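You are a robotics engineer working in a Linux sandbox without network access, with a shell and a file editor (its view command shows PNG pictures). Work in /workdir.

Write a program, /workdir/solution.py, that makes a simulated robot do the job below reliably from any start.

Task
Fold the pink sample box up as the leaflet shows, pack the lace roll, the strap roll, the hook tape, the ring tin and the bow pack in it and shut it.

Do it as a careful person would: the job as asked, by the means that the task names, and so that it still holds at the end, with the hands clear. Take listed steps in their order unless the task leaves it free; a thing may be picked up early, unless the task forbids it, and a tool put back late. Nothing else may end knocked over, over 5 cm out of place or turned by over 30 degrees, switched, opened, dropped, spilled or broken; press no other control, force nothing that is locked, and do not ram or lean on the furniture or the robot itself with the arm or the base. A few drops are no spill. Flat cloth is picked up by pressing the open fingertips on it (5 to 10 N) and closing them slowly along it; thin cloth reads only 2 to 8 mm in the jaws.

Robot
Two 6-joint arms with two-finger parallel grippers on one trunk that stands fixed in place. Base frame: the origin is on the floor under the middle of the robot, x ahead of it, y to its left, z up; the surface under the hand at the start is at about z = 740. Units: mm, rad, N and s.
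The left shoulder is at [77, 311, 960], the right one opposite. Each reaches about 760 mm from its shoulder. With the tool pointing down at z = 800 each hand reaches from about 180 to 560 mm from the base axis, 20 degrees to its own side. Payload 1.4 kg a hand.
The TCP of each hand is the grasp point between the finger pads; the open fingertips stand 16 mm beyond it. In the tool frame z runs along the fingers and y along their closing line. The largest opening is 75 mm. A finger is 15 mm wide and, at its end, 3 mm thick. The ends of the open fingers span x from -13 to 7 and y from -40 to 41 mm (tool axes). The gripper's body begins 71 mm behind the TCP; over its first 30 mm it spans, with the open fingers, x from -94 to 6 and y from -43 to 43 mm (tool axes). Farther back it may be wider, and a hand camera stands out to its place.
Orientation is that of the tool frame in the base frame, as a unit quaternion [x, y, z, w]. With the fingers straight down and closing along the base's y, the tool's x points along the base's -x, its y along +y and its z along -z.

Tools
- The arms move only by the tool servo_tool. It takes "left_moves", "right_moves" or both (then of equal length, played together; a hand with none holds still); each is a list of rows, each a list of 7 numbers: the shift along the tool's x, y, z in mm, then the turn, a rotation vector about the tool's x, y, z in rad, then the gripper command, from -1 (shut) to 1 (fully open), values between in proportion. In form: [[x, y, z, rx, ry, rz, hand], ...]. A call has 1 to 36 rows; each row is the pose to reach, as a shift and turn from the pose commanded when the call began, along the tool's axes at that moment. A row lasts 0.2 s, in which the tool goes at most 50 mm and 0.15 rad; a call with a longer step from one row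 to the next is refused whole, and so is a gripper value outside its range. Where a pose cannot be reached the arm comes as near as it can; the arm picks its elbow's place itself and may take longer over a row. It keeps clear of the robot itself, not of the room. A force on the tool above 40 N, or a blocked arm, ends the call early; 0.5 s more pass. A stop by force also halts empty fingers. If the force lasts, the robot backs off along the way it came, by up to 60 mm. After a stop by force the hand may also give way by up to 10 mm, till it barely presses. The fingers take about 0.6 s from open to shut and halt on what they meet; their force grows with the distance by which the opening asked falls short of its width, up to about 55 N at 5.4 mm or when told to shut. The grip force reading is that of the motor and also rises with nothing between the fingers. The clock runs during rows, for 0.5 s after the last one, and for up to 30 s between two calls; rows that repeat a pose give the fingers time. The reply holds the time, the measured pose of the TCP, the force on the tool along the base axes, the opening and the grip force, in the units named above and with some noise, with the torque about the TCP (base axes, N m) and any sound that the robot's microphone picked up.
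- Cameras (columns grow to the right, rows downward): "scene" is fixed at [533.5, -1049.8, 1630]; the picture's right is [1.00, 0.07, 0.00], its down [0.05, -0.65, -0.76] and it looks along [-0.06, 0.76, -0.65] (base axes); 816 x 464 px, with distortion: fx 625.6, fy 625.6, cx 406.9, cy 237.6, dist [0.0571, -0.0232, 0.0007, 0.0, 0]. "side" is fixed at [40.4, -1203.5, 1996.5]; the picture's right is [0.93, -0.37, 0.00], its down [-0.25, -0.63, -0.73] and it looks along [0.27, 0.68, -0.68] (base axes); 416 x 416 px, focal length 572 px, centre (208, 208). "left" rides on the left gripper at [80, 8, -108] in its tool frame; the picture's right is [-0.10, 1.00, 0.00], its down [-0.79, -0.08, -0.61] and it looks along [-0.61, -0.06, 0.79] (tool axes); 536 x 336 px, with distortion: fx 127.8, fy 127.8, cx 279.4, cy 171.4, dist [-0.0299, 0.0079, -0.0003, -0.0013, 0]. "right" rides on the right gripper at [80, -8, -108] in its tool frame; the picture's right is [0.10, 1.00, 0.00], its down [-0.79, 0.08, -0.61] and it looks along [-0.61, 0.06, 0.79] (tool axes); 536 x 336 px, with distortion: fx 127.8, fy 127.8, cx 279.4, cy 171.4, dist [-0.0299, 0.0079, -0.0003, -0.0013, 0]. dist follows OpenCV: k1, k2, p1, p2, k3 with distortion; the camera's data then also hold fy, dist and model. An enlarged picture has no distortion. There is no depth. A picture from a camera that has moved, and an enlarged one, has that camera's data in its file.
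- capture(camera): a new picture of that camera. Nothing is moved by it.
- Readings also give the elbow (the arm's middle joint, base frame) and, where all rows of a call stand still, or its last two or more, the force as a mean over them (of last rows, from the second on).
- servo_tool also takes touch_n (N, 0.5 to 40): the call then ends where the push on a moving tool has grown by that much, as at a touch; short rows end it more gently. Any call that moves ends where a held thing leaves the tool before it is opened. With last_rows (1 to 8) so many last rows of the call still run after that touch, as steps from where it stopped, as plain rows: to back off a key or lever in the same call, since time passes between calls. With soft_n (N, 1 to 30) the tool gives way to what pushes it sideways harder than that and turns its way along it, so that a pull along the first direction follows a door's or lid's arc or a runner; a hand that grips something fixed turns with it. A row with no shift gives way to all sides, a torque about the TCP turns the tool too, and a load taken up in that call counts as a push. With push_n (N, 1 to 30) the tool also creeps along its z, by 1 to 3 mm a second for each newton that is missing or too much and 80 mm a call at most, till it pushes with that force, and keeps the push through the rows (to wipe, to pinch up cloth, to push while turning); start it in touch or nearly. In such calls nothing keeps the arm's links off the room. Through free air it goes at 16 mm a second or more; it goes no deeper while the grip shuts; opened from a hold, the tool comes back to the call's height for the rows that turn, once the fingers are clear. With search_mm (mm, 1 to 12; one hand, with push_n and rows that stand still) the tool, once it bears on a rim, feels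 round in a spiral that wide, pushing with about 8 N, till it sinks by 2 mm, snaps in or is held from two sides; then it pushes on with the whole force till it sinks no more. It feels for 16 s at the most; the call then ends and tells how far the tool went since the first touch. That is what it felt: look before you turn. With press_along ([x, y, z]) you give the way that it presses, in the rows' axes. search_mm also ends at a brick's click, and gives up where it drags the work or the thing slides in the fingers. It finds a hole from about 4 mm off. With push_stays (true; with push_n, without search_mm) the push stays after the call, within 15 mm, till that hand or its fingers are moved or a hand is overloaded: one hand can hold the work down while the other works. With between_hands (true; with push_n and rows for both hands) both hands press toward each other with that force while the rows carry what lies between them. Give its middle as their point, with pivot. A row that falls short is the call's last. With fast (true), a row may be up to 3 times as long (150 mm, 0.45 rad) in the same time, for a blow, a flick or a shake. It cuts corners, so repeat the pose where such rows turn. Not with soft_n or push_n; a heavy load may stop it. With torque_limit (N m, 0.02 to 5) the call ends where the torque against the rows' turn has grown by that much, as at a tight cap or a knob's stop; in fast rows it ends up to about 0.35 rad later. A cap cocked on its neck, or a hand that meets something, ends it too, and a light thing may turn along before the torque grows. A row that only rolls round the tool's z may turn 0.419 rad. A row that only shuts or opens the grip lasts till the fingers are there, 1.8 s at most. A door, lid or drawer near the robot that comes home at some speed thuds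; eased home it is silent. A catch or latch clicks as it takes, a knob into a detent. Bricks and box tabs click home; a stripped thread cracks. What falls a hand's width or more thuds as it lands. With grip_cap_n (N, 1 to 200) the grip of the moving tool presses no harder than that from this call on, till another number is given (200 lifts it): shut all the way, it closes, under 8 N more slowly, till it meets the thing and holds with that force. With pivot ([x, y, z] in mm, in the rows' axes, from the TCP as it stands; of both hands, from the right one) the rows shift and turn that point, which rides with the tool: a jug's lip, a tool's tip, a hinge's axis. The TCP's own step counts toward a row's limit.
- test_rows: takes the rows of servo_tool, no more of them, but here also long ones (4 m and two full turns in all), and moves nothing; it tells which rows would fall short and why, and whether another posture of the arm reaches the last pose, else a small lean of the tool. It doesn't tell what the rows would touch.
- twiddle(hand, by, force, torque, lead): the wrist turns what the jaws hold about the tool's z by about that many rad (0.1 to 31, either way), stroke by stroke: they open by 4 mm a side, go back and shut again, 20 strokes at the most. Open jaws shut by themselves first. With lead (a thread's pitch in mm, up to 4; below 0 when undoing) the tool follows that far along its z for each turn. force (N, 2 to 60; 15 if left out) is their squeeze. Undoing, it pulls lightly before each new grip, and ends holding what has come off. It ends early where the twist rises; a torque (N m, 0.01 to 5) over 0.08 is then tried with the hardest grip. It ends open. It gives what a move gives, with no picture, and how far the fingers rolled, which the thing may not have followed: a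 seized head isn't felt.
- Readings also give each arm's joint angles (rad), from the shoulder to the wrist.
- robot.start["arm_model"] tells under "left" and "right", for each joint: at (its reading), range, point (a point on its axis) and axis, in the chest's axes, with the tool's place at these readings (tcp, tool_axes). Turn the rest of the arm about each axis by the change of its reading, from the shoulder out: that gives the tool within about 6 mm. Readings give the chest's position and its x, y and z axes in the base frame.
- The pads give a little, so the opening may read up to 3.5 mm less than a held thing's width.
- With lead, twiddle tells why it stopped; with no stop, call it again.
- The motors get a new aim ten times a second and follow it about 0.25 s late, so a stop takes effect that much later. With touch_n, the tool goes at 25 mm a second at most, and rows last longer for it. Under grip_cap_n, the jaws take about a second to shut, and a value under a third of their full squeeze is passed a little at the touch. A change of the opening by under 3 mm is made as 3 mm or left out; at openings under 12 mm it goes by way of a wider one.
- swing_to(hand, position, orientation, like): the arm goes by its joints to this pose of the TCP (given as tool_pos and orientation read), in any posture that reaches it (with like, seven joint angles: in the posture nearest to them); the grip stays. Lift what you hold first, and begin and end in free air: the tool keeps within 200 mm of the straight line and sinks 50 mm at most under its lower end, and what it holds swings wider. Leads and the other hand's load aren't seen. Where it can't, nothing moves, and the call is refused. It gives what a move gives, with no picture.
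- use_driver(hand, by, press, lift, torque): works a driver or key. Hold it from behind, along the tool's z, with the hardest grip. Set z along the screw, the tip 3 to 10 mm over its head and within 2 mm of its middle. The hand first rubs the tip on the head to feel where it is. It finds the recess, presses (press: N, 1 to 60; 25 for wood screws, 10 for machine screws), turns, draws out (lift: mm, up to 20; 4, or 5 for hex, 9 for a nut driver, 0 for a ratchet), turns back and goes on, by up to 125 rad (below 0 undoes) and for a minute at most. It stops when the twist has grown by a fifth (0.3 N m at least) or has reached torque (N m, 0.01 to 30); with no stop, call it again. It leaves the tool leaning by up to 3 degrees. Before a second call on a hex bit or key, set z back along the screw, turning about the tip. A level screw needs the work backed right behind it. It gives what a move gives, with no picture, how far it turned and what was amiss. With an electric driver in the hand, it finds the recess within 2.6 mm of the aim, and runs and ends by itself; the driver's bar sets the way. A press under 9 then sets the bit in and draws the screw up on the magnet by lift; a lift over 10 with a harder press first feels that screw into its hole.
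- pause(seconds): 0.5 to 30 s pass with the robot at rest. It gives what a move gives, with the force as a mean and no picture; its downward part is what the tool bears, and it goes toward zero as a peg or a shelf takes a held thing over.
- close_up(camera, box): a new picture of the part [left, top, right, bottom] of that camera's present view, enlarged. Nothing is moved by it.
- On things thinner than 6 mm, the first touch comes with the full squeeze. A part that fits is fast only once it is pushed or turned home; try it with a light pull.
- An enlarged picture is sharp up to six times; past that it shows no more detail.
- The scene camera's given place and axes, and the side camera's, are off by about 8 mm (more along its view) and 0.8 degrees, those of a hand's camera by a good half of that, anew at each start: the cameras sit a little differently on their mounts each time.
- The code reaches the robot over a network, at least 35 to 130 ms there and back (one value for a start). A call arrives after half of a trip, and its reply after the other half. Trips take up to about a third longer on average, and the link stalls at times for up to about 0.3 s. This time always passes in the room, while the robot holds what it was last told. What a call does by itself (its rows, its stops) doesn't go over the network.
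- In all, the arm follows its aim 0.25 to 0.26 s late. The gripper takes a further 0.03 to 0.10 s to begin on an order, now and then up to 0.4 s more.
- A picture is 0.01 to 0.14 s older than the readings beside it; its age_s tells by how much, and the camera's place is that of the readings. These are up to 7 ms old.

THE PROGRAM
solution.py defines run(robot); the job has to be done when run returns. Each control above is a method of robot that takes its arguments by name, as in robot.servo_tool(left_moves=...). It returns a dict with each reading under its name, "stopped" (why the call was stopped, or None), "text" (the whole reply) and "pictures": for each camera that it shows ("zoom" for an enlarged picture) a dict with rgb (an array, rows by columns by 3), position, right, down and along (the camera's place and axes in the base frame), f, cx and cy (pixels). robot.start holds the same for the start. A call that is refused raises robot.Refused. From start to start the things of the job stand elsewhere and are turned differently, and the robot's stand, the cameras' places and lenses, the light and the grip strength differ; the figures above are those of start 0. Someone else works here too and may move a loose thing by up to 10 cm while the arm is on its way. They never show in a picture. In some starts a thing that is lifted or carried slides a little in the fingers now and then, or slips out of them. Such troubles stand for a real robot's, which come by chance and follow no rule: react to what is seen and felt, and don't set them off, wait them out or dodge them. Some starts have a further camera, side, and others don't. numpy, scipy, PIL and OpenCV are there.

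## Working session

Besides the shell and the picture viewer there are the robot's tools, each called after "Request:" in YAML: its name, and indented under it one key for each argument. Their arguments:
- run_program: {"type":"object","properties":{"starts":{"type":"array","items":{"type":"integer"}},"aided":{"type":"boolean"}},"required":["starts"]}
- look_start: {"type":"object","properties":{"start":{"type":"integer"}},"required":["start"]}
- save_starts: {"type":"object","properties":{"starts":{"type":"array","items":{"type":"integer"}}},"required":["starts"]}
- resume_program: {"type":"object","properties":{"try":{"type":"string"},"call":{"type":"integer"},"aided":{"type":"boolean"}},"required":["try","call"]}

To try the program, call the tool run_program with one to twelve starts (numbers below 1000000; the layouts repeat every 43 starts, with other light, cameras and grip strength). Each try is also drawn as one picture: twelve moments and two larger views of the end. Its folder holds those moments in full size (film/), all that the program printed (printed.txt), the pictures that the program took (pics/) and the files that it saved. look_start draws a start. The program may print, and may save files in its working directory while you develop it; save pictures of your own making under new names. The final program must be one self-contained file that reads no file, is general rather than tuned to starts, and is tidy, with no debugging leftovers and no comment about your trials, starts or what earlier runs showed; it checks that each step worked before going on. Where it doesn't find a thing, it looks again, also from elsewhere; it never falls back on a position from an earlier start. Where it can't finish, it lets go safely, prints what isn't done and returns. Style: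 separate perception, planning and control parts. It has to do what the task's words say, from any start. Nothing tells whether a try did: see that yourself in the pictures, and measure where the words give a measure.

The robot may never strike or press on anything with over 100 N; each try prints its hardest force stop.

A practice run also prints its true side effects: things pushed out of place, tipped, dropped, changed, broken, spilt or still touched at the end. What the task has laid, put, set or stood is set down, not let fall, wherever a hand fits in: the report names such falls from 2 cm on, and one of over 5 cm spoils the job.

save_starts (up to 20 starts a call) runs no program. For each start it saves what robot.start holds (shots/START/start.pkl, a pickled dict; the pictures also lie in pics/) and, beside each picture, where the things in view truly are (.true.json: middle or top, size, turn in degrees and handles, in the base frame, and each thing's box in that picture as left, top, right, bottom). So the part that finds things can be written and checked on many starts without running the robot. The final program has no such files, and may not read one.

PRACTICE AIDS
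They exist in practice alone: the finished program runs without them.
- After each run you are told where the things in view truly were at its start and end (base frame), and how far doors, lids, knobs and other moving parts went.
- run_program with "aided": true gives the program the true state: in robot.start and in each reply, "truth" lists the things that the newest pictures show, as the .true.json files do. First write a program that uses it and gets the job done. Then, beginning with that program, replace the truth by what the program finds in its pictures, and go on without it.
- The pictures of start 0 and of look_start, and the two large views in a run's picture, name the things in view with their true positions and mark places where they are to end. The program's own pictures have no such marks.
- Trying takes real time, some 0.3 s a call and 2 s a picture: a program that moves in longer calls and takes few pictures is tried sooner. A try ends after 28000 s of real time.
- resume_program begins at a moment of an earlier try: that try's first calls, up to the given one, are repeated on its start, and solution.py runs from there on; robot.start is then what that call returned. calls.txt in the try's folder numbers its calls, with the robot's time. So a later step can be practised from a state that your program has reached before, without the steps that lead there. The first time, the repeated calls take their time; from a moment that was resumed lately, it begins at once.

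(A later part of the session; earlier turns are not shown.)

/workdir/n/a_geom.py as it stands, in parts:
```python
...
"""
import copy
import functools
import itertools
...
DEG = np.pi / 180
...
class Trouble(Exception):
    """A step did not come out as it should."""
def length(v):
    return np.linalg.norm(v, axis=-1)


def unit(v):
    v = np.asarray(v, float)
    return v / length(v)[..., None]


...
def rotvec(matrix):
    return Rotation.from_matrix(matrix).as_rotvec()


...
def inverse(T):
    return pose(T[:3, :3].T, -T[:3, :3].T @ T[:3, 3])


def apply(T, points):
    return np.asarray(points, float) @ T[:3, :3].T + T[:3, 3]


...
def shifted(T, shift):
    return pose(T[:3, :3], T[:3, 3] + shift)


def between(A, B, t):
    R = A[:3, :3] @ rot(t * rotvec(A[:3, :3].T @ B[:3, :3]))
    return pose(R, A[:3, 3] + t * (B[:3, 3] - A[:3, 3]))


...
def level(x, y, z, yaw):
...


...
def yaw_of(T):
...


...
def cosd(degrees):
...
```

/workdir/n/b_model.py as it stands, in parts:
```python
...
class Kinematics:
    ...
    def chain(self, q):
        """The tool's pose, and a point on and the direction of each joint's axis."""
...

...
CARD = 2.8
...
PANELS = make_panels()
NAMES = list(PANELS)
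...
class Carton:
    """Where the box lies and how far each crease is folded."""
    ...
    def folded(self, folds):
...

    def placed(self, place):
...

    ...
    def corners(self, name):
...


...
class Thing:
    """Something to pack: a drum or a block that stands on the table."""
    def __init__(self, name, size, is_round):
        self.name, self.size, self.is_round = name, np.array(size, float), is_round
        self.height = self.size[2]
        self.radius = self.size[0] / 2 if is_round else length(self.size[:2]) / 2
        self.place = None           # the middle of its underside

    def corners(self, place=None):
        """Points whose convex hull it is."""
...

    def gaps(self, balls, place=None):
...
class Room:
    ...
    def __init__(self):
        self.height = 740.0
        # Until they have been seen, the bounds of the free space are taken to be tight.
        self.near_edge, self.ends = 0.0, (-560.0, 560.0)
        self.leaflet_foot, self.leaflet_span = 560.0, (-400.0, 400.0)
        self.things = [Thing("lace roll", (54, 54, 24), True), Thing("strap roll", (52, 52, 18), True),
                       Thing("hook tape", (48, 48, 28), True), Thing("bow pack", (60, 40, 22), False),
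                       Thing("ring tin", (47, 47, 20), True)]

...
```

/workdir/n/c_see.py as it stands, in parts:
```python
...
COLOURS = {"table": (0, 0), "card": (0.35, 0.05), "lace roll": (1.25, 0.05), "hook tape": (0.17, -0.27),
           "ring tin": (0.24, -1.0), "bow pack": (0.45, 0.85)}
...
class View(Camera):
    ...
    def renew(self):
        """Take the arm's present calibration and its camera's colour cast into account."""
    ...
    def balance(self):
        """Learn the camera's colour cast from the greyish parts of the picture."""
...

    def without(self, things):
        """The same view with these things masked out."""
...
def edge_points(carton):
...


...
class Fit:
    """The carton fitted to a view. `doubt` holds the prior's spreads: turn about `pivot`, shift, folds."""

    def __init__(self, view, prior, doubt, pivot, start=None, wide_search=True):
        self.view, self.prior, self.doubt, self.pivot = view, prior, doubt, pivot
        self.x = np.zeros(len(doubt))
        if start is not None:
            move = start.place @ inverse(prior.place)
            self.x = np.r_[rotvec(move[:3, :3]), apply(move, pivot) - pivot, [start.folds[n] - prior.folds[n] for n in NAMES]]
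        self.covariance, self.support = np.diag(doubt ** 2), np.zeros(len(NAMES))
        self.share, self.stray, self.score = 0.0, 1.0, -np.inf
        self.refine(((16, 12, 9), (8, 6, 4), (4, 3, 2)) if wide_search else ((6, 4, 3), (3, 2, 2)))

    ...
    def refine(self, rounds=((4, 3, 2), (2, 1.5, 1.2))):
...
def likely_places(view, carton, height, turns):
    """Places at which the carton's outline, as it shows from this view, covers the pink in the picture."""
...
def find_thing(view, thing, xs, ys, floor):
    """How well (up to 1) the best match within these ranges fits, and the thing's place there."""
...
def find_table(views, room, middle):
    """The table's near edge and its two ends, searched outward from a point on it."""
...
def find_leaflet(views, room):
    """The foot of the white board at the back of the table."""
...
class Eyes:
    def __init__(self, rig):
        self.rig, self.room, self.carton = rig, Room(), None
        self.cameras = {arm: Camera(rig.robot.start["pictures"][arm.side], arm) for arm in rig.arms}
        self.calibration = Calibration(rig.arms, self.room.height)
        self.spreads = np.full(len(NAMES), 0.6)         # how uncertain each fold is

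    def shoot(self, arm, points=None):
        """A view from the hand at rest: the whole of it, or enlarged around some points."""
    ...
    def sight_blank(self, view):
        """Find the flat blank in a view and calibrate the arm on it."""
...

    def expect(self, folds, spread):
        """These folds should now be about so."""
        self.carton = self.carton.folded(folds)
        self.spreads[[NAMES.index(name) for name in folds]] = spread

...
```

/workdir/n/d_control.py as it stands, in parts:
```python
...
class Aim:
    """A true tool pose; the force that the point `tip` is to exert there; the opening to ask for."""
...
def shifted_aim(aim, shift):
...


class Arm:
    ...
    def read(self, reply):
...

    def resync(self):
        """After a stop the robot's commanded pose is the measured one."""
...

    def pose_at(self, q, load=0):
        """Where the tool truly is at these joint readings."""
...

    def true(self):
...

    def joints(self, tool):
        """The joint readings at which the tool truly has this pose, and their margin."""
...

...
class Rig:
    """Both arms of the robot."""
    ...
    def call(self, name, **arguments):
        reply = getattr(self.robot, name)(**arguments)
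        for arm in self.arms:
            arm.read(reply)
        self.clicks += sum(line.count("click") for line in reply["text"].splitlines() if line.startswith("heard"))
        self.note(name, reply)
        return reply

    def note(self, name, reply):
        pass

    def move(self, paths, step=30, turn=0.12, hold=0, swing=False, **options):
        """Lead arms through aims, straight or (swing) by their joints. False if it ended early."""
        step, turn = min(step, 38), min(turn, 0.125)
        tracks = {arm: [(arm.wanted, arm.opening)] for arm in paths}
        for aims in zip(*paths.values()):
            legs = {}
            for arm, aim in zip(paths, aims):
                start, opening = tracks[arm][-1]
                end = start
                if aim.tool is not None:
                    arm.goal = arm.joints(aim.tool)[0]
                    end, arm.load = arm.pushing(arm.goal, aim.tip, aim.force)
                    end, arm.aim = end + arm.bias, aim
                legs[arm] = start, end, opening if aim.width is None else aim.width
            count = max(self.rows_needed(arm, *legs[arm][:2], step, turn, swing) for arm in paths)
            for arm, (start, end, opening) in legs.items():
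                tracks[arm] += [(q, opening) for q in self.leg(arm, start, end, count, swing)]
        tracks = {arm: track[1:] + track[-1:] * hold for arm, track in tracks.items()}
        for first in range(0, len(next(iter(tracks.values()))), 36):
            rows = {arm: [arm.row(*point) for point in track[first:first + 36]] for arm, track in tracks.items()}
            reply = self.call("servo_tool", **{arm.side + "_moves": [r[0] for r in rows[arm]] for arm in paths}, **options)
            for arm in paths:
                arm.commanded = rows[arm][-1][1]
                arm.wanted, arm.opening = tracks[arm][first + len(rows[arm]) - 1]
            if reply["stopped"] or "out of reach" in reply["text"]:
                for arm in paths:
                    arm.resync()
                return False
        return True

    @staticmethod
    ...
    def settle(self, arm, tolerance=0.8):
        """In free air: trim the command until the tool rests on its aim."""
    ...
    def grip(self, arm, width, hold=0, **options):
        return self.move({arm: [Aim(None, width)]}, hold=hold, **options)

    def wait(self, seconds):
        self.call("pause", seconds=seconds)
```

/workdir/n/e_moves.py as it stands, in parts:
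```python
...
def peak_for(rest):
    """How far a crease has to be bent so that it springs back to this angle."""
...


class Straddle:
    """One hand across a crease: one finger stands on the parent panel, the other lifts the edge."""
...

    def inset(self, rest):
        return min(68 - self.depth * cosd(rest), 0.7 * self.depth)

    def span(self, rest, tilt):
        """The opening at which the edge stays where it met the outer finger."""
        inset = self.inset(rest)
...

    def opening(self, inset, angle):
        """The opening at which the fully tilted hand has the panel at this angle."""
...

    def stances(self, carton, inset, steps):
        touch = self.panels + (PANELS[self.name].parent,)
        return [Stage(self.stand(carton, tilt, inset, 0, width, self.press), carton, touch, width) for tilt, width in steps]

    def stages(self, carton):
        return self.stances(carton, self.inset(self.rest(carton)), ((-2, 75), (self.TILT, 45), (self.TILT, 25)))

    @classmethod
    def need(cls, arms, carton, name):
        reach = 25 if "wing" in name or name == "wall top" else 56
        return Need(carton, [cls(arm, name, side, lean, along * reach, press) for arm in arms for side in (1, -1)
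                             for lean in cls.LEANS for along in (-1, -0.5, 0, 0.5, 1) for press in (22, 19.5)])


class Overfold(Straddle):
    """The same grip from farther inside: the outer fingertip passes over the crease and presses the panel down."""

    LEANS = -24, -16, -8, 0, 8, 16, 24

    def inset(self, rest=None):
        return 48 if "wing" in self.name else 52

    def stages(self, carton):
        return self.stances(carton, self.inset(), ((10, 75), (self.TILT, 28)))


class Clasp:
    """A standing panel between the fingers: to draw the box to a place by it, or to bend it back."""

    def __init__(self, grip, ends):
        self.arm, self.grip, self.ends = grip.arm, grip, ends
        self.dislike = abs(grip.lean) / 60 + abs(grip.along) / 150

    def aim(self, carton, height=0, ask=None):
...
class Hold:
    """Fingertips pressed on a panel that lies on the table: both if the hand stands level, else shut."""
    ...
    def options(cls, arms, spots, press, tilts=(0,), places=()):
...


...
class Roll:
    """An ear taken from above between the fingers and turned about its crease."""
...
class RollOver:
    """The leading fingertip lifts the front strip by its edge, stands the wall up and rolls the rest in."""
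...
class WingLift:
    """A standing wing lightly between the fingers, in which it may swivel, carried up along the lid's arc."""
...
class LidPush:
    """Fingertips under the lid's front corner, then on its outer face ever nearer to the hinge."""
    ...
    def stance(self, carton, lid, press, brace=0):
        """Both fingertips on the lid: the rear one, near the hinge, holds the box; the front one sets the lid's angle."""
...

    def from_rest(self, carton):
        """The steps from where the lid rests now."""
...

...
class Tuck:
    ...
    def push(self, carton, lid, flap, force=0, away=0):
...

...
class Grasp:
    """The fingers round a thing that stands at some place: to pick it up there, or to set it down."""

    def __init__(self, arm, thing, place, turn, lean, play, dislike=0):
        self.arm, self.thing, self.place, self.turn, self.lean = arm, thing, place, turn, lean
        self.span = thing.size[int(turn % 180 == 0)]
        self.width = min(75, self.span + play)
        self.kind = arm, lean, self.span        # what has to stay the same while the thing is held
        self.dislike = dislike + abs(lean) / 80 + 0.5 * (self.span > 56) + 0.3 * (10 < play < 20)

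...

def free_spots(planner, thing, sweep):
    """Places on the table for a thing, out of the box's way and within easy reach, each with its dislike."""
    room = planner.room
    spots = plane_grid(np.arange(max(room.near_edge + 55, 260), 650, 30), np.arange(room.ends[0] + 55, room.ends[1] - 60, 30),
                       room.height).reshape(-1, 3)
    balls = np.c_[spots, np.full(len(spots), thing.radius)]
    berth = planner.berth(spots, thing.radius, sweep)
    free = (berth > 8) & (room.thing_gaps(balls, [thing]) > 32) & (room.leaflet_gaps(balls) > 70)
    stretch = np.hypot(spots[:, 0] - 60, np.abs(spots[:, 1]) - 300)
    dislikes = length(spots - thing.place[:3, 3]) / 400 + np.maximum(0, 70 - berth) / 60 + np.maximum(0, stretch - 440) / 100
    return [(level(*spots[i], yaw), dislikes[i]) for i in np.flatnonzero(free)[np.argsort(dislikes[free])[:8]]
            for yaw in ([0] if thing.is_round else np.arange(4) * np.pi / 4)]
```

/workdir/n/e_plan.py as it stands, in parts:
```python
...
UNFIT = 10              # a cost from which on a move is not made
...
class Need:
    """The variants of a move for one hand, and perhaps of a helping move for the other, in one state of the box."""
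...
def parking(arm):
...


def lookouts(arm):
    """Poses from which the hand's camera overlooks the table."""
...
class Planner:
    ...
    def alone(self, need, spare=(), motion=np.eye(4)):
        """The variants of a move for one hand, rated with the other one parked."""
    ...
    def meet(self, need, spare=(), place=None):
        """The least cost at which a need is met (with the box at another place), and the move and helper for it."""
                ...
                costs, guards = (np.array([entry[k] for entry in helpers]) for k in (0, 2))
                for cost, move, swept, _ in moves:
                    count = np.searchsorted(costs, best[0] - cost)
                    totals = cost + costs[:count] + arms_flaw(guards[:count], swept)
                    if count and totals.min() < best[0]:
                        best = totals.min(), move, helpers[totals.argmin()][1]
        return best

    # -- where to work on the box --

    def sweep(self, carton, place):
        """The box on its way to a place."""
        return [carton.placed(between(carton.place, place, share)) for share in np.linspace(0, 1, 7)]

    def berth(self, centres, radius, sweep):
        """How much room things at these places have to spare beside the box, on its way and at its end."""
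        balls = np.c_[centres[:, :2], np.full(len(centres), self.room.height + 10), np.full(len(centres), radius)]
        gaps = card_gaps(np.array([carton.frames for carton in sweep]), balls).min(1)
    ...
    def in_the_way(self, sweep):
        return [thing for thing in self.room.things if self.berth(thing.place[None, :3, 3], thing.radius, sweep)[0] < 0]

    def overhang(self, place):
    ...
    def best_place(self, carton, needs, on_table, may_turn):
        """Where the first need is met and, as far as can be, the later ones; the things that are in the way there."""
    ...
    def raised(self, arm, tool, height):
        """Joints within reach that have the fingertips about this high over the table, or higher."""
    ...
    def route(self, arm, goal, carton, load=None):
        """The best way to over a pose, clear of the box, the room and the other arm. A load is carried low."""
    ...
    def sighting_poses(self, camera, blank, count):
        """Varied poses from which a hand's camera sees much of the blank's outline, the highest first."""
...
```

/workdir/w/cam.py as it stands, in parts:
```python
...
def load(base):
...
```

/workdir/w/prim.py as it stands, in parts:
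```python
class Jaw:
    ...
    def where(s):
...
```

```bash
cd /workdir; cat src/f_job.py; cat src/t_truth.py; cat w/build.sh w/x1.py w/mock.py
```

```text
# ---------------------------------------------------------------------------
# The job
# ---------------------------------------------------------------------------

class Job:
    def __init__(self, rig, eyes):
        self.rig, self.eyes, self.room = rig, eyes, eyes.room
        self.planner = Planner(self.room)

    @property
    def carton(self):
        return self.eyes.carton

    def choose(self, moves, what, other=None, spare=None):
        move, cost = self.planner.best(moves, self.carton, other, spare)
        self.planner.cost(move.arm, move.stages(self.carton), other, spare=spare)
        print("plan", what, move.arm.side, {k: v for k, v in vars(move).items() if k in ("side", "lean", "along", "spot", "turn", "tilt", "first")},
              {k: round(float(v), 1) for k, v in self.planner.worst.items() if v > 0.1})
        if cost > Planner.UNFIT:
            raise Trouble("no clear posture for the " + what)
        return move

    # -- moving about --

    def rise(self, arm, height=85):
        self.rig.move({arm: [Aim(arm.pose_at(self.planner.raised(arm, arm.aim.tool, height)))]}, step=30)

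    def travel(self, arm, aim):
        """Up, across and down to an aim."""
        rig, other = self.rig, self.rig.other(arm)
        way, cost = self.planner.route(arm, arm.aim.tool, aim.tool, self.carton, self.planner.envelope(other, other.aim))
        if cost > 3: print("route", round(cost, 1), self.planner.worst)
        done = rig.move({arm: [Aim(arm.pose_at(way[0]))]}, step=30) if np.abs(way[0] - arm.q).max() > 0.03 else True
        done = done and rig.move({arm: [Aim(arm.pose_at(q), aim.width) for q in way[1:]]}, step=38, swing=True)
        if not (done and rig.move({arm: [aim]}, step=25, hold=1)):
            raise Trouble("the %s arm did not get through" % arm.side)

    def park(self, arm):
        home = pose(frame(-Z, x=[-0.5, -0.8 * arm.sign, 0]), [230, 560 * arm.sign, 930])
        if np.linalg.norm(arm.aim.tool[:3, 3] - home[:3, 3]) > 30:
            arm.bias[:] = 0
            self.travel(arm, Aim(home))

    # -- folding with one hand --

    def stroke(self, grip, tilt, squeeze, dip=3):
        """Pinch the panel's edge and tilt the hand about the standing finger. True if the jaws then lie flat on it."""
        rig, arm, carton, press = self.rig, grip.arm, self.carton, grip.press
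        rest = grip.rest(carton)
        inset = grip.inset(rest)
        rig.move({arm: [grip.stand(carton, -dip, inset, 6 + dip, 75, ask=75)]}, step=15, hold=1)
        rig.settle(arm)
        rig.move({arm: [grip.stand(carton, -dip, inset, 0, 75), grip.stand(carton, -dip, inset, 0, 75, press)]}, step=10, hold=1)
        rig.move({arm: [grip.stand(carton, -dip, inset, 0, grip.span(rest, 0), press, ask=0)]}, hold=4, grip_cap_n=squeeze * grip.effort)
        slack = arm.width - grip.span(rest, 0)
        print('slack', round(slack, 1), end=' ')
        if slack < -12:
            tilt = 0
        else:
            rig.move({arm: [grip.stand(carton, t, inset, 0, grip.span(rest, t) + slack, press) for t in np.linspace(0, tilt, 8)]},
                     step=12, turn=0.08)
            self.eyes.look("tilt", arm)
        flush = inset * cosd(tilt) + 2
        if tilt and rest > 14 and len(grip.panels) == 1:
            if arm.width < grip.span(rest, tilt) + slack - 4:
                rig.move({arm: [grip.stand(carton, tilt, inset, 0, flush, press)]}, step=8, hold=3)
            if 1.5 < arm.width < flush + 7:
                rig.move({arm: [grip.clasp(carton, 90 + tilt, 14, 5)]}, step=15, hold=3)
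                if 1.2 < arm.width < 5:
                    return True
        rig.move({arm: [grip.stand(carton, tilt, inset, 0, 75, press, ask=75)] * 3}, step=8)
        rig.move({arm: [grip.stand(carton, tilt, inset, 0, 75), grip.stand(carton, tilt - 4, inset, 8, 75),
                        grip.stand(carton, 0, inset, 12, 75)]}, step=22, turn=0.1)
        return False

    def fold_up(self, name, dwell=10, last=139):
        rig = self.rig
        grip = self.choose(Straddle.options(rig.arms, name), name)
        arm = grip.arm
        self.park(rig.other(arm))
        self.travel(arm, grip.stand(self.carton, -3, grip.inset(self.carton.folds[name]), 30, 75, ask=75))
        for attempt in range(7):
            rest = self.carton.folds[name]
            if self.stroke(grip, 26 if rest < 8 else 32, 11 if rest < 24 else 12, dip=3 + 2 * min(attempt, 2) * (rest < 4)):
                break
            self.eyes.look("free", arm)
        else:
            raise Trouble("the %s would not come up" % name)
        carton = self.eyes.look("flush", arm)
        rig.move({arm: [grip.clasp(carton, 125, 14, 5, ask=0), grip.clasp(carton, last, 14, 5)]}, step=12, turn=0.1, hold=2, grip_cap_n=30)
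        self.eyes.look("over", arm)
        rig.wait(dwell)
        rig.move({arm: [grip.clasp(carton, a, 14, p) for a, p in ((120, 4), (100, 2), (88, 0))]}, step=12, turn=0.1)
        rig.move({arm: [grip.clasp(carton, 88, 14, ask=25), grip.clasp(carton, 88, 14), grip.clasp(carton, 88, 60)]}, step=20)
        self.eyes.look("done", arm)

    def overfold(self, name, wanted=88):
        """Press a standing panel so far over that it springs back to the wanted angle."""
        rig = self.rig
        grip = self.choose(Overfold.options(rig.arms, name), name)
        arm, inset, tilt = grip.arm, grip.INSET, grip.TILT
        self.park(rig.other(arm))
        self.travel(arm, grip.stand(self.carton, 10, inset, 45, 75, ask=75))
        peak = wanted / 0.66 + 18
        for attempt in range(4):
            carton = self.carton
            rig.move({arm: [grip.stand(carton, 10, inset, 6, 75, ask=75)]}, step=15, hold=1)
            rig.settle(arm)
            rig.move({arm: [grip.stand(carton, 10, inset, 0, 75), grip.stand(carton, 10, inset, 0, 75, grip.press)]}, step=10, hold=1)
            widths = np.linspace(70, grip.opening(90 + tilt), 7)
            rig.move({arm: [grip.stand(carton, t, inset, 0, w, grip.press, ask=w) for t, w in zip(np.linspace(10, tilt, 7), widths)]},
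                     step=8, turn=0.06, grip_cap_n=30)
            self.eyes.look("flush", arm)
            rig.move({arm: [grip.stand(carton, tilt, inset, 0, w, grip.press, ask=w - 2)
                            for w in np.linspace(widths[-1], grip.opening(peak), 4)[1:] for _ in range(2)]}, step=8, hold=4)
            self.eyes.look("over", arm)
            rig.wait(3)
            rig.move({arm: [grip.stand(carton, t, inset, 0, w, grip.press, ask=w) for t, w in zip(np.linspace(tilt, 15, 7), np.linspace(32, 75, 7))]},
                     step=8, turn=0.08)
            rig.move({arm: [grip.stand(carton, 12, inset, 0, 75), grip.stand(carton, 10, inset, 12, 75)]}, step=20)
            rest = self.eyes.look("free", arm).folds[name]
            if rest > wanted - 2:
                break
            peak += min(8, (wanted - rest) / 0.66)
        self.rise(arm)

    def curl_strip(self):
        """Bend the front strip's edge up so far that a finger gets under it."""
        rig = self.rig
        grip = self.choose(Straddle.options(rig.arms, "wall top"), "front strip")
        arm = grip.arm
        self.park(rig.other(arm))
        self.travel(arm, grip.stand(self.carton, -3, grip.inset(grip.rest(self.carton)), 30, 75, ask=75))
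        for attempt in range(4):
            self.stroke(grip, 28 if attempt == 0 else 32, 11)
            self.eyes.look("free", arm, "side", 130)
            if grip.rest(self.carton) > 20:
                return
        raise Trouble("the front strip would not come up")

    def slide(self, place):
        """Take a standing wall between the fingers and draw the box to this place."""
        rig = self.rig
        walls = [name for name in ("right side", "left side") if self.carton.folds[name] > 60]
        draw = self.choose([Draw(Straddle(arm, name, side, lean, along, 22), place) for arm in rig.arms for name in walls
                            for side in (1, -1) for lean in range(-30, 31, 10) for along in (-30, 0, 30)], "slide")
        arm, grip, carton = draw.arm, draw.grip, self.carton
        angle = carton.folds[grip.name]
        self.park(rig.other(arm))
        self.travel(arm, grip.clasp(carton, angle, 60, ask=30))
        rig.settle(arm, 1.5)
        rig.move({arm: [grip.clasp(carton, angle, 18)]}, step=15, hold=1)
        rig.grip(arm, 0, hold=3, grip_cap_n=20)
        rig.move({arm: [grip.clasp(Carton(place, carton.folds), angle, 18)]}, step=10, turn=0.06, hold=1)
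        rig.grip(arm, 25, hold=2)
        self.rise(arm)
        self.eyes.look("slid", arm)

    # -- folding with two hands --

    def hold_down(self, hold):
        arm = hold.arm
        self.travel(arm, hold.aim(self.carton, 8))
        self.rig.settle(arm, 2)
        self.rig.move({arm: [hold.aim(self.carton), hold.aim(self.carton, 0, hold.press)]}, step=10, hold=1)

    def let_up(self, hold):
        self.rig.move({hold.arm: [hold.aim(self.carton), hold.aim(self.carton, 15)]}, step=18)

    def nearer_arm(self, direction):
        """The arm on the side of the box to which this direction of the box points."""
        return self.rig.arms[int((self.carton.place[:3, :3] @ direction)[1] < 0)]

    def pair(self, moves, holds, what):
        """A move for one hand and a hold for the other that keep clear of each other."""
        planner, carton = self.planner, self.carton
        holds = sorted(((h.dislike + planner.cost(h.arm, h.stages(carton)), i, h) for i, h in enumerate(holds)))
        moves = sorted(((m.dislike + planner.cost(m.arm, m.stages(carton), limit=Planner.UNFIT), i, m) for i, m in enumerate(moves)))
        holds = [(c, h, np.vstack([planner.envelope(h.arm, s.aim) for s in h.stages(carton)])) for c, _, h in holds if c < 4]
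        best = (Planner.UNFIT, None, None)
        for cost, _, move in moves[:60]:
            if not holds or cost + holds[0][0] > best[0]:
                break
            swept = np.vstack([planner.envelope(move.arm, s.aim) for s in move.stages(carton)])
            for more, hold, balls in holds:
                if cost + more < best[0]:
                    total = cost + more + arms_flaw(swept, balls)
                    if total < best[0]:
                        best = total, move, hold
        if best[1] is None:
            raise Trouble("no clear postures for the " + what)
        for m in best[1:]:
            print("plan", what, round(best[0], 1), m.arm.side, {k: v for k, v in vars(getattr(m, 'grip', m)).items() if k in ("side", "lean", "along", "spot", "turn", "tilt", "first", "name")}, getattr(m, "follow", ""))
        return best

    def fold_ear(self, name, dwell=3):
        rig = self.rig
        plans = []
        for arm in rig.arms:
            try:
                plans.append(self.pair(Roll.options(arm, name, self.carton.folds[name]), Hold.options(rig.other(arm), [(x, y) for x in (-40, 40) for y in (-150, -110, -40, 40, 160, 240) if y > -80 or self.carton.folds['front wall'] < 10], 12), name))
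            except Trouble:
                pass
        _, roll, hold = min(plans, key=lambda plan: plan[0])
        arm = roll.arm
        self.park(arm)
        self.hold_down(hold)
        carton = self.eyes.look()
        self.travel(arm, roll.aim(carton, roll.first, 45, ask=40))
        rig.settle(arm, 1.5)
        rig.move({arm: [roll.aim(carton, roll.first)]}, step=15, hold=1)
        rig.grip(arm, 0, hold=3, grip_cap_n=20)
        self.eyes.look("grip", arm)
        rig.move({arm: [roll.aim(carton, angle) for angle in np.linspace(roll.first, roll.last, 8)]}, step=10, hold=2)
        self.eyes.look("in", arm)
        rig.wait(dwell)
        rig.move({arm: [roll.aim(carton, angle) for angle in (135, 115, 100, 90)]}, step=12)
        rig.grip(arm, 20, hold=2)
        self.rise(arm)
        self.let_up(hold)
        self.rise(hold.arm)
        self.eyes.look("done", arm)

    def lock_front(self):
        rig = self.rig
        arm = self.nearer_arm(-Y)
        spots = [(x, y) for x in (-20, 0, 20) for y in (20, 35)]
        _, roll, hold = self.pair(RollOver.options(arm), Hold.options(rig.other(arm), spots, 20, (-25, 0, 25)), "front wall")
        self.park(arm)
        self.hold_down(hold)
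        carton = self.eyes.look()
        self.travel(arm, shifted_aim(roll.aim(carton, roll.LIFT[0]), Z * 8))
        rig.settle(arm)
        for part in (roll.LIFT[:5], roll.LIFT[5:]):
            rig.move({arm: [roll.aim(carton, step) for step in part]}, step=8)
            self.eyes.look("lift", arm, "side", 130)
        rig.move({arm: [roll.aim(carton, roll.ROLL[0])]}, step=8)
        self.eyes.look("roll", arm, "side", 130)
        self.let_up(hold)
        self.park(hold.arm)
        self.eyes.look("roll", arm, half=130)
        for step in roll.ROLL[1:]:
            rig.move({arm: [roll.aim(carton, step)]}, step=8)
            self.eyes.look("roll", arm, half=130)
        clicks = rig.clicks
        for cap in (25, 40, 200):
            if arm.width > 14:
                rig.move({arm: [roll.aim(carton, (12, 10, 0, 15, 0, 1), ask=0)]}, step=8, hold=4, grip_cap_n=cap)
                self.eyes.look("shut", arm, half=130)
        if arm.width > 14:
            raise Trouble("the inner wall would not go home")
        self.seat_tabs(roll, carton, clicks)

    def seat_tabs(self, roll, carton, clicks):
        """Stroke the double wall downward in a light grip until its tabs click, then press on its top."""
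        rig, arm = self.rig, roll.arm
        for attempt in range(4):
            rig.move({arm: [roll.aim(carton, (8, 12, 0, 10, 0, 0), ask=28)] * 2 + [roll.aim(carton, (17, 32, 0, 28, 0, 0))]}, step=15, hold=1)
            rig.grip(arm, 0, hold=4, grip_cap_n=10 + 2 * attempt)
            rig.move({arm: [roll.aim(carton, (8, 12, 0, 10, 0, 22), ask=0)]}, step=8, hold=3)
            self.eyes.look("drag", arm, half=130)
            if rig.clicks >= clicks + 2:
                break
        rig.move({arm: [roll.aim(carton, (8, 8, 0, 10, 0, 0), ask=0), roll.aim(carton, (17, 8, 0, 28, 0, 0))]}, step=15, hold=1)
        self.press_top(roll, carton)

    def press_top(self, roll, carton):
        rig, arm = self.rig, roll.arm
        rig.move({arm: [roll.aim(carton, (17, 62, 0, 28, 0, 0))]}, step=20)
        carton = self.eyes.look("up", arm, half=130)
        rig.move({arm: [roll.aim(carton, (3, 58, 0, 0, 0, 0))]}, step=15, hold=3, grip_cap_n=10)
        rig.settle(arm)
        rig.move({arm: [roll.aim(carton, (3, 48, 0, 0, 0, 0)), roll.aim(carton, (3, 48, 0, 0, 0, 22))]}, step=8, hold=3)
        self.eyes.look("press", arm, half=130)
        rig.move({arm: [roll.aim(carton, (3, 48, 0, 0, 0, 0)), roll.aim(carton, (3, 80, 0, 0, 0, 0))]}, step=20)
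        self.eyes.look("done", arm, half=130)

    def crease_lid(self):
        """Lift the lid by its flap so far that it stays off the table."""
        rig, arm = self.rig, self.nearer_arm(Y)
        spots = [(x, y) for x in (-30, 0, 30) for y in (10, 40)]
        _, lift, hold = self.pair(WingLift.options(arm), Hold.options(rig.other(arm), spots, 12, (-20, 0, 20)), "lid")
        self.park(arm)
        self.hold_down(hold)
        carton = self.eyes.look()
        self.travel(arm, shifted_aim(lift.aim(carton, 0, 30), Z * 45))
        rig.settle(arm, 1.5)
        rig.move({arm: [lift.aim(carton, 0)]}, step=15, hold=1)
        rig.grip(arm, 0, hold=3, grip_cap_n=10)
        self.eyes.look("grip", arm)
        rig.move({arm: [lift.aim(carton, angle) for angle in np.linspace(0, lift.TOP, 7)]}, step=18, hold=5)
        self.eyes.look("lifted", arm)
        rig.move({arm: [lift.aim(carton, angle) for angle in np.linspace(lift.TOP, 18, 5)]}, step=22)
        rig.grip(arm, 25, hold=2)
        rig.move({arm: [shifted_aim(arm.aim, -35 * arm.aim.tool[:3, 2])]}, step=20)
        self.let_up(hold)
        self.rise(hold.arm)
        self.eyes.look("done", arm)

    def stand_lid(self):
        """Push the back wall upright and let it sink back to where it rests."""
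        rig, arm = self.rig, self.nearer_arm(Y)
        spots = [(x, y) for x in (-20, 0, 20) for y in (-20, 0)]
        _, push, hold = self.pair(LidPush.options(arm, LidPush.RAISE), Hold.options(rig.other(arm), spots, 16, (-25, 0, 25)), "back wall")
        self.park(arm)
        self.hold_down(hold)
        carton = self.eyes.look()
        steps = push.from_rest(carton)
        self.travel(arm, shifted_aim(push.aim(carton, steps[0]), carton.place[:3, 1] * 25))
        for step in steps:
            rig.move({arm: [push.aim(carton, step)]}, step=14)
            self.eyes.look("push", arm)
        rig.wait(10)
        rig.move({arm: [push.aim(carton, step) for step in push.RAISE[:2:-1]]}, step=20)
        rig.move({arm: [shifted_aim(arm.aim, carton.place[:3, 1] * 40)]}, step=20)
        self.let_up(hold)
        self.rise(hold.arm)
        self.eyes.look("done", arm)

    def shut_lid(self):
        rig, arm = self.rig, self.nearer_arm(Y)
        other = rig.other(arm)
        _, push, tuck = self.pair(LidPush.options(arm, LidPush.RAISE + LidPush.SHUT), Tuck.options(other), "lid")
        self.park(arm)
        self.hold_down(tuck)
        carton = self.eyes.look()
        steps = push.from_rest(carton)
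        self.travel(arm, shifted_aim(push.aim(carton, steps[0]), carton.place[:3, 1] * 25))
        rig.move({arm: [push.aim(carton, step) for step in steps]}, step=14)
        self.eyes.look("push", arm)
        rig.move({arm: [push.stance(carton, 58, 4, 2), push.stance(carton, 60, 11, 2)]}, step=6, hold=1)
        self.eyes.look("stance", arm)
        flap = carton.folds["lid flap"]
        rig.move({other: [tuck.aim(carton), shifted_aim(tuck.aim(carton), np.array([0, 0, 4]) - 30 * carton.place[:3, 1]), tuck.push(carton, 69, flap, 0, 15)]}, step=15, hold=1)
        rig.settle(other)
        self.eyes.look("stance", arm)
        rig.move({arm: [push.stance(carton, 69, 11, 1.5)]}, step=6, turn=0.05, hold=1)
        self.eyes.look("stance", arm)
        for lid, f, press in ((69, flap, 11), (69, 75, 12), (69, 90, 13), (69, 100, 14), (73, 100, 14), (78, 100, 14)):
            force = 0.07 * (f - flap)
            rig.move({other: [tuck.push(carton, lid, f, force)], arm: [push.stance(carton, lid, press, 1.5 + 0.2 * force)]}, step=6, hold=1)
            self.eyes.look("tuck", other, "side")
        rig.move({other: [tuck.push(carton, 78, 90, 0), shifted_aim(tuck.push(carton, 76, 90), -25 * carton.place[:3, 1])], arm: [push.stance(carton, 81, 22)] * 2}, step=12)
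        self.eyes.look("left", other, "side")
        rig.move({arm: [push.stance(carton, 96, 22)]}, step=8, hold=3)
        self.eyes.look("press", other, "side")
        for f in (8, 3, 0):
            rig.move({arm: [push.stance(carton, 91, f)]}, step=8, hold=3)
            self.eyes.look("ease", other, "side")
        rig.move({arm: [shifted_aim(arm.aim, 50 * Z)]}, step=15)
        self.eyes.look("off", other)
        self.park(arm)
        self.park(other)

# ---- practice scaffolding ----
np.set_printoptions(precision=2, suppress=True, linewidth=200)
ITEMS = {"lace roll": (27, 24), "strap roll": (26, 18), "hook tape": (24, 28), "ring tin": (23.5, 20), "bow pack": (36, 22)}


class Room:
    def __init__(self):
        self.height = 740.0
        self.items = {}
        self.foot = 665

    def gap(self, balls, spare=None):
        least = np.min(self.foot + 0.3 * (balls[:, 2] - self.height) - balls[:, 0] - balls[:, 3]
                       + np.maximum(0, np.abs(balls[:, 1] - 50) - 200))
        for name, p in self.items.items():
            if name != spare:
                r, h = ITEMS[name]
                d = np.hypot(np.maximum(0, np.hypot(*(balls[:, :2] - p[:2]).T) - r), np.maximum(0, balls[:, 2] - self.height - h))
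                least = min(least, np.min(d - balls[:, 3]))
        return least


def project(c, P):
    P = np.asarray(P, float); sh = P.shape[:-1]; P = P.reshape(-1, 3) - np.array(c['position'])
    z = P @ np.array(c['along']); x = P @ np.array(c['right']) / z; y = P @ np.array(c['down']) / z
    if c.get('dist') is not None:
        k1, k2, p1, p2, k3 = c['dist']; r2 = x * x + y * y; g = 1 + k1 * r2 + k2 * r2 ** 2 + k3 * r2 ** 3
        x, y = x * g + 2 * p1 * x * y + p2 * (r2 + 2 * x * x), y * g + p1 * (r2 + 2 * y * y) + 2 * p2 * x * y
    return np.stack([c['f'] * x + c['cx'], c.get('fy', c['f']) * y + c['cy']], -1).reshape(sh + (2,))


def short(k): return ''.join(w[0] for w in k.split()) if ' ' in k else k


class TruthRig(Rig):
    def __init__(self, robot):
        self.truth = {}; self.n = 0
        super().__init__(robot)
        self.note('start', robot.start); self.n = 0
        L, R = self.arms
        R.offsets = np.radians([-0.61, 0.1, -0.69, -3.54, -2.57, -1.31]); R.mount = twist(np.r_[np.radians([-0.09, -1.06, 0.12]), 2.15, -5.32, -1.5]); R.flex = np.radians([0, 0.06, 0.14, 0.57, 1.36, 0])
        L.offsets = np.radians([-0.44, -0.2, -0.05, 1.4, 0.69, 0.19]); L.mount = twist(np.r_[np.radians([0.16, -0.74, -0.27]), 18.77, 0.48, -2.77]); L.flex = np.radians([0, 0.04, 0.17, 0.84, 1.01, 0])
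        L.resync(); R.resync()

    def note(self, name, r):
        self.n += 1
        for t in r.get('truth', []): self.truth[t['name'].replace('pink sample box ', '')] = t
        if name in ('servo_tool', 'pause'):
            extra = [l for l in r['text'].split('\n') if not l.startswith(('left_', 'right_', 'time_s', 'chest', 'stops so', 'left joints', 'right joints'))]
            if extra: print('NOTE', self.n, extra)


class TruthEyes:
    def __init__(self, rig):
        self.rig = rig; self.room = Room(); self.cam = pickle.loads(CAM0); self.carton = None; self.refresh()

    def refresh(self):
        T = self.rig.truth
        if 'pink sample box' not in T: return
        b = T['pink sample box']
        self.carton = Carton(pose(rot(Z * b['yaw'] * DEG), b['centre'][:2] + [740]), {k: t['now'] for k, t in T.items() if 'now' in t})
        self.room.items = {k: np.array(T[k]['centre']) for k in ITEMS if k in T}

    def zoom(self, P, half, cam='scene'):
        c = self.cam[cam]; u, v = project(c, P); h = half * c['f'] / np.linalg.norm(np.array(P) - c['position']); H, W = c['shape']
        self.rig.call('close_up', camera=cam, box=[int(v) for v in [max(0, u - h), max(0, v - h), min(W, u + h), min(H, v + h)]])

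    def look(self, tag='', arm=None, cam='scene', half=190):
        P = apply(self.carton.place, [0, getattr(self, 'focus', 0), 30]) if self.carton else [430, 50, 760]
        self.zoom(P, half, cam)
        if arm is not None and getattr(self, 'hand', False): self.rig.call('close_up', camera=arm.side, box=[160, 70, 400, 280])
        self.refresh()
        if tag:
            b = self.rig.truth['pink sample box']; Bi = inverse(self.carton.place)
            s = '' if arm is None else '%s F%s w%.1f/%.0f' % (apply(Bi @ arm.true(), arm.aim.tip).round(), (Bi[:3, :3] @ arm.force).round(), arm.width, arm.squeeze)
            now = {short(k): round(v) for k, v in self.carton.folds.items()}; old = getattr(self, 'old', now)
            print(self.rig.n, tag, s, ' '.join('%s=%d' % (k, v) for k, v in now.items() if v != old.get(k, 0)), '| box', *map(int, b['centre']), int(b['yaw']), b['tilt'] or '')
            self.old = now
        return self.carton

#!/bin/bash
# build.sh main.py : aided experiment build
cd /workdir
python3 - <<'P' > w/cam0.py
import pickle,base64
st=pickle.load(open('/workdir/shots/0/start.pkl','rb'))
d={k:{**{a:(b.tolist() if hasattr(b,'tolist') else b) for a,b in v.items() if a!='rgb'},'shape':v['rgb'].shape[:2]} for k,v in st['pictures'].items()}
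print('import pickle\nCAM0=%r'%pickle.dumps(d))
P
cat src/a_geom.py src/b_model.py src/d_control.py src/e_plan.py w/cam0.py src/t_truth.py src/f_job.py $1 > solution.py
def run(robot):
    rig=TruthRig(robot); job=Job(rig,TruthEyes(rig)); job.eyes.look(); job.eyes.look(cam='side')
    for k,v in {'left front ear':90,'left side':89,'right side':89,'right front ear':90,'left back ear':90,'right back ear':88,'wall top':90,'front wall':90,'inner wall':90,'left lid wing':89,'right lid wing':89,'lid flap':80,'back wall':0,'lid':0}.items(): rig.truth.setdefault(k,{'now':v})
    job.eyes.refresh(); job.eyes.focus=100; c=job.eyes.look('start')
    arm=rig.arms[1]; g=Straddle(arm,'lid flap',-1,0,0,22)
    job.travel(arm,shifted_aim(g.clasp(c,81,16,ask=30),Z*50)); rig.settle(arm)
    rig.move({arm:[g.clasp(c,81,16)]},step=15,hold=1); rig.grip(arm,0,hold=3,grip_cap_n=20)
    rig.move({arm:[g.clasp(c,a,16) for a in (70,60,50,40,32)]},step=10,hold=3); job.eyes.look('back',arm)
    rig.move({arm:[g.clasp(c,52,16)]},step=10); rig.grip(arm,25,hold=2); rig.move({arm:[g.clasp(c,52,60)]},step=20); job.eyes.look('free',arm)
    job.crease_lid(); job.stand_lid()
    for a in rig.arms: job.park(a)
    job.eyes.look('stood');job.eyes.hand=True; job.eyes.focus=20
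    job.shut_lid()
    rig.wait(10); job.eyes.look('end',half=130); rig.wait(20); job.eyes.look('end',cam='side',half=130)
import sys,pickle,json,runpy,numpy as np,glob,time
from scipy.spatial.transform import Rotation as Rot
class Mock:
    class Refused(Exception): pass
    def __init__(s,n,ns,edit=None):
        s.start=pickle.load(open('/workdir/shots/%d/start.pkl'%n,'rb')); s.ns=ns
        th={}
        for f in glob.glob('/workdir/shots/%d/pics/*.true.json'%n):
            for t in json.load(open(f))['things']: th[t['name']]=t
        for k,v in (edit or {}).items():
            if k=='box': th['pink sample box'].update(centre=[v[0],v[1],741],yaw=v[2])
            else:
                for p in ns['PANELS']:
                    if ns['short'](p)==k: th['pink sample box '+p]=dict(name='pink sample box '+p,now=v)
        s.start['truth']=list(th.values()); s.r={k:v for k,v in s.start.items() if k not in('pictures','arm_model')}; s.c=0
    def servo_tool(s,**k):
        for side in ('left','right'):
            rows=k.get(side+'_moves')
            if not rows: continue
            assert len(rows)<=36; a=np.array([[0]*7]+rows); assert abs(a[:,6]).max()<=1
            assert np.linalg.norm(np.diff(a[:,:3],axis=0),axis=1).max()<=50,'step'
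            assert (Rot.from_rotvec(a[:-1,3:6]).inv()*Rot.from_rotvec(a[1:,3:6])).magnitude().max()<=0.15,'turn'
            R=Rot.from_quat(s.r[side+'_orientation']); r=rows[-1]
            s.r[side+'_tool_pos']=list(np.array(s.r[side+'_tool_pos'])+R.apply(r[:3])); R=R*Rot.from_rotvec(r[3:6]); s.r[side+'_orientation']=list(R.as_quat())
            if 'grip_cap_n' in k: s.c+=1
            s.r[side+'_width']=(r[6]+1)*37.5 if r[6]>-1 or 'grip_cap_n' not in k else 62
        return dict(s.r,stopped=None,text='time_s')
    def test_rows(s,**k): return dict(text='time_s',stopped=None)
    def pause(s,**k): return dict(s.r,stopped=None,text='time_s')
    def close_up(s,camera,box): return dict(pictures={'zoom':s.start['pictures'][camera]},text='',stopped=None,truth=s.r['truth'])
    def capture(s,camera): return dict(pictures={camera:s.start['pictures'][camera]},text='',stopped=None)
if __name__=='__main__':
    ns=runpy.run_path('/workdir/solution.py'); t=time.time()
    ns['run'](Mock(int(sys.argv[1]),ns,eval('dict(%s)'%(sys.argv[2] if len(sys.argv)>2 else ''))));print('cpu',time.time()-t)
```

```bash
cd /workdir; cp -r n w/n_before_job
python3 - <<'P'
import re
def sub(path, old, new, count=1):
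    s=open(path).read(); assert old in s, (path, old); open(path,'w').write(s.replace(old,new,count))
# control
sub('n/d_control.py','''(swing) by their joints. False if it ended early."""''','''(swing) by their joints."""''')
sub('n/d_control.py','''                    arm.resync()
                return False
        return True
''','''                    arm.resync()
                raise Trouble("a move ended early: %s" % (reply["stopped"] or "out of reach"))
''')
sub('n/d_control.py','''        self.note(name, reply)
        return reply

    def note(self, name, reply):
        pass
''','''        return reply
''')
sub('n/d_control.py','''        return self.move({arm: [Aim(None, width)]}, hold=hold, **options)
''','''        self.move({arm: [Aim(None, width)]}, hold=hold, **options)

    def shift(self, arm, vector, **options):
        """Take the force off the tool, then move it without turning."""
        shares = (0, 1) if arm.aim.force.any() else (1,)
        self.move({arm: [Aim(shifted(arm.aim.tool, share * vector), tip=arm.aim.tip) for share in shares]}, **options)
''')
# model
sub('n/b_model.py','''        self.place = None           # the middle of its underside
''','''        self.place = None           # the middle of its underside
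        self.packed = False
''')
sub('n/b_model.py','''Thing("hook tape", (48, 48, 28), True), Thing("bow pack", (60, 40, 22), False),
                       Thing("ring tin", (47, 47, 20), True)]''','''Thing("hook tape", (48, 48, 28), True), Thing("ring tin", (47, 47, 20), True),
                       Thing("bow pack", (60, 40, 22), False)]''')
# perception
s=open('n/c_see.py').read()
a=s.index('    def expect(self, folds, spread):')
s=s[:a]+'''    def expect(self, outcomes, spread):
        """The folds should now be about as in one of these outcomes, the likeliest first."""
        self.outcomes = [{name: outcome.get(name, self.carton.folds[name]) for other in outcomes for name in other}
                         for outcome in outcomes]
        self.spreads[[NAMES.index(name) for name in self.outcomes[0]]] = spread

    def believe(self, carton):
        """What is packed goes along with the box."""
        for thing in self.room.things:
            if thing.packed:
                thing.place = carton.place @ inverse(self.carton.place) @ thing.place
        self.carton = carton

    def track(self, view, drift):
        """Fit the carton to a view; it may have shifted by about `drift`. False if it is not found there."""
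        view, place = view.without(self.room.things), self.carton.place
        place = level(*place[:2, 3], self.room.height, yaw_of(place))

        def best_fit(place, drift):
            doubt = np.r_[0.4 * DEG, 0.4 * DEG, drift * DEG / 3, drift, drift, 1.2, self.spreads]
            return max((Fit(view, self.carton.folded(outcome).placed(place), doubt, place[:3, 3], wide_search)
                        for outcome in self.outcomes for wide_search in (False, True)), key=lambda fit: fit.score).refine()

        fit = best_fit(place, drift)
        if not fit.clean:
            places = likely_places(view, fit.carton.placed(place), self.room.height, range(-30, 31, 5))
            fit = max([fit] + [best_fit(place, 9) for place in places[:2]], key=lambda other: other.score + 8 * (other is fit))
        self.fit = fit
        if fit.good:
            self.believe(fit.carton)
            touched = np.abs(list(self.carton.folds.values())) > 4
            self.spreads, self.outcomes = np.hypot(np.sqrt(np.diag(fit.covariance)[6:]), np.where(touched, 1.2, 0.3)), [{}]
        return fit.good

    def spot(self, view, thing, reach=None):
        """How well a thing is seen, and where: within `reach` of where it was, or anywhere on the table."""
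        room = self.room
        xs, ys, floor = (room.near_edge + 15, room.near_edge + 560), (room.ends[0] + 15, room.ends[1] - 15), room.height
        others = [other for other in room.things if other is not thing and other.place is not None]
        if reach:
            x, y, floor = thing.place[:3, 3]
            xs, ys = (max(xs[0], x - reach), x + reach), (y - reach, y + reach)
        score, place = find_thing(view.without([] if thing.name in COLOURS else others), thing, xs, ys, floor)
        if thing.place is not None and place[:3, 0] @ thing.place[:3, 0] < 0:
            place = place @ level(0, 0, 0, np.pi)
        return score, place

    def find_room(self, views):
        """The table and the leaflet, from some wide views. True if both are found."""
        views = [view.renew() for view in views]
        return find_table(views, self.room, self.carton.place[:3, 3]) and find_leaflet(views, self.room)

    def find_things(self, views, things):
        """Look for things in some wide views; gives those that are not found."""
        for thing in sorted(things, key=lambda thing: thing.name not in COLOURS):
            score, place = max((self.spot(view, thing) for view in views), key=lambda found: found[0])
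            thing.place, thing.score = place if score > 0.45 else None, score
        return [thing for thing in things if thing.place is None]
'''
s=s.replace('''        self.spreads = np.full(len(NAMES), 0.6)         # how uncertain each fold is
''','''        self.spreads = np.full(len(NAMES), 0.6)         # how uncertain each fold is
        self.outcomes = [{}]
''')
s=s.replace('''    def __init__(self, view, prior, doubt, pivot, start=None, wide_search=True):''','''    def __init__(self, view, prior, doubt, pivot, wide_search=True):''')
a=s.index('        if start is not None:\n'); b=s.index('        self.covariance, self.support = np.diag')
s=s[:a]+s[b:]
open('n/c_see.py','w').write(s)
# planning
sub('n/e_plan.py','''        return [thing for thing in self.room.things if self.berth(thing.place[None, :3, 3], thing.radius, sweep)[0] < 0]''',
'''        return [thing for thing in self.room.things if thing.place is not None and not thing.packed
                and self.berth(thing.place[None, :3, 3], thing.radius, sweep)[0] < 0]''')
sub('n/e_plan.py','''    # -- where to work on the box --
''','''    def grasps(self, carton, thing, places):
        """The least cost of taking a thing to one of some places (each with its dislike), and the two grasps for it."""
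        picks, best = {}, (UNFIT, None, None)
        for cost, grasp, _, _ in self.alone(Grasp.need(self.arms, carton, thing, thing.place, (24, 14)), [thing]):
            picks.setdefault(grasp.kind, (cost, grasp))
        least = min(cost for cost, _ in picks.values())
        arms = [arm for arm in self.arms if any(cost < UNFIT and grasp.arm is arm for cost, grasp in picks.values())]
        for place, dislike in sorted(places, key=lambda entry: entry[1]):
            if least + dislike < best[0]:
                for cost, grasp, _, _ in self.alone(Grasp.need(arms, carton, thing, place, (9,)), [thing]):
                    if dislike + cost + picks[grasp.kind][0] < best[0]:
                        best = dislike + cost + picks[grasp.kind][0], picks[grasp.kind][1], grasp
        return best

    # -- where to work on the box --
''')
s=open('n/e_moves.py').read()
s=s.replace('''    def inset(self, rest=None):
        return 48 if "wing" in self.name else 52

    def stages(self, carton):
        return self.stances(carton, self.inset(), ((10, 75), (self.TILT, 28)))''','''    def inset(self, rest):
        return min(69 - self.depth * cosd(rest), 48 if "wing" in self.name else 52)

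    def stages(self, carton):
        return self.stances(carton, self.inset(self.rest(carton)), ((10, 75), (self.TILT, 28)))''')
s=s.replace('''    def __init__(self, arm, thing, place, turn, lean, play, dislike=0):''','''    def __init__(self, arm, thing, place, turn, lean, play):''')
s=s.replace('self.dislike = dislike + abs(lean) / 80 + 0.5','self.dislike = abs(lean) / 80 + 0.5')
a=s.index('    @classmethod\n    def need(cls, arms, carton, thing, places, plays):'); b=s.index('def free_spots')
s=s[:a]+'''    @classmethod
    def need(cls, arms, carton, thing, place, plays):
        return Need(carton, [cls(arm, thing, place, turn, lean, play) for arm in arms
                             for turn in range(0, 360, 20 if thing.is_round else 90) for lean in range(-36, 25, 12) for play in plays])


def lies_inside(carton, thing):
    """Whether a thing is in the box and leaves room for the lid's wings and flap."""
    x, y = apply(inverse(carton.place), thing.corners()).T[:2]
    return np.abs(x).max() < 93 and -66 < y.min() and y.max() < 79


def slots(carton, thing, things, anywhere):
    """Free places in the box, each with its dislike: the middle for the smallest thing, the corners for the others."""
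    smallest = thing.radius == min(other.radius for other in things)
    spots = [(x, y, 1.0 * smallest) for x in (-56, 56) for y in (-34, 34)] + [(0, 0, 1.5 * (not smallest))]
    if anywhere:
        spots = [(x, y, 1.5 - np.hypot(x, y) / 60) for x in range(-60, 61, 20) for y in range(-36, 37, 18)]
    places = [(carton.place @ level(x, y + 3, CARD, yaw), dislike + yaw / 4) for x, y, dislike in spots
              for yaw in ([0] if thing.is_round else [0, np.pi / 2])]
    return [(place, dislike) for place, dislike in places
            if all(other.gaps(np.pad(thing.corners(place), ((0, 0), (0, 1)))).min() > 4
                   and length(other.place[:2, 3] - place[:2, 3]) > 40 for other in things if other.packed)]


'''+s[b:]
open('n/e_moves.py','w').write(s)
P
cat > n/f_skills.py <<'E'


# ---------------------------------------------------------------------------
# Control: the skills, each a planned move carried out under the eyes
# ---------------------------------------------------------------------------

def displacement(first, second):
    """How far the box's corners lie apart at two places."""
    return length(Carton(first).corners("base") - Carton(second).corners("base")).max()


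class Skills:
    def __init__(self, rig, eyes, planner):
        self.rig, self.eyes, self.planner, self.room = rig, eyes, planner, eyes.room

    @property
    def carton(self):
        return self.eyes.carton or Carton(level(430, 60, self.room.height, 0))

    # -- getting about and looking --

    def rise(self, arm, height=85):
        self.rig.shift(arm, 12 * Z, step=18)
        self.rig.move({arm: [Aim(arm.pose_at(self.planner.raised(arm, arm.aim.tool, height)))]})

    def travel(self, arm, aim, load=None):
        """Up and across, to over an aim."""
        way, cost = self.planner.route(arm, aim.tool, self.carton, load)
        if cost > 3 * UNFIT:
            raise Trouble("no clear way for the %s arm" % arm.side)
        arm.bias[:] = 0
        if np.abs(way[0] - arm.q).max() > 0.03:
            self.rig.move({arm: [Aim(arm.pose_at(way[0]))]})
        self.rig.move({arm: [Aim(arm.pose_at(q), aim.width) for q in way[1:]]}, step=38 if load is None else 28, swing=True, hold=1)

    def go(self, arm, tool):
        if length(arm.aim.tool[:3, 3] - tool[:3, 3]) > 20 or length(rotvec(arm.aim.tool[:3, :3].T @ tool[:3, :3])) > 0.1:
            self.travel(arm, Aim(tool, 75))
            if length(arm.aim.tool[:3, 3] - tool[:3, 3]) > 20:
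                self.rig.move({arm: [Aim(tool)]}, hold=1)

    def park(self, arm):
        self.go(arm, parking(arm))

    def look(self, arm, drift=3):
        """Bring the belief about the box up to date, from where the hand is."""
        eyes = self.eyes
        if not (eyes.track(eyes.shoot(arm, edge_points(self.carton)), drift) or eyes.track(eyes.shoot(arm), 3 * drift)):
            raise Trouble("the box is not as expected")
        return self.carton

    def approach(self, arm, aim_for, tolerance=1.5):
        """Go over a pose that is tied to the box, make sure that the box is still there, and go down to it."""
        before = self.carton
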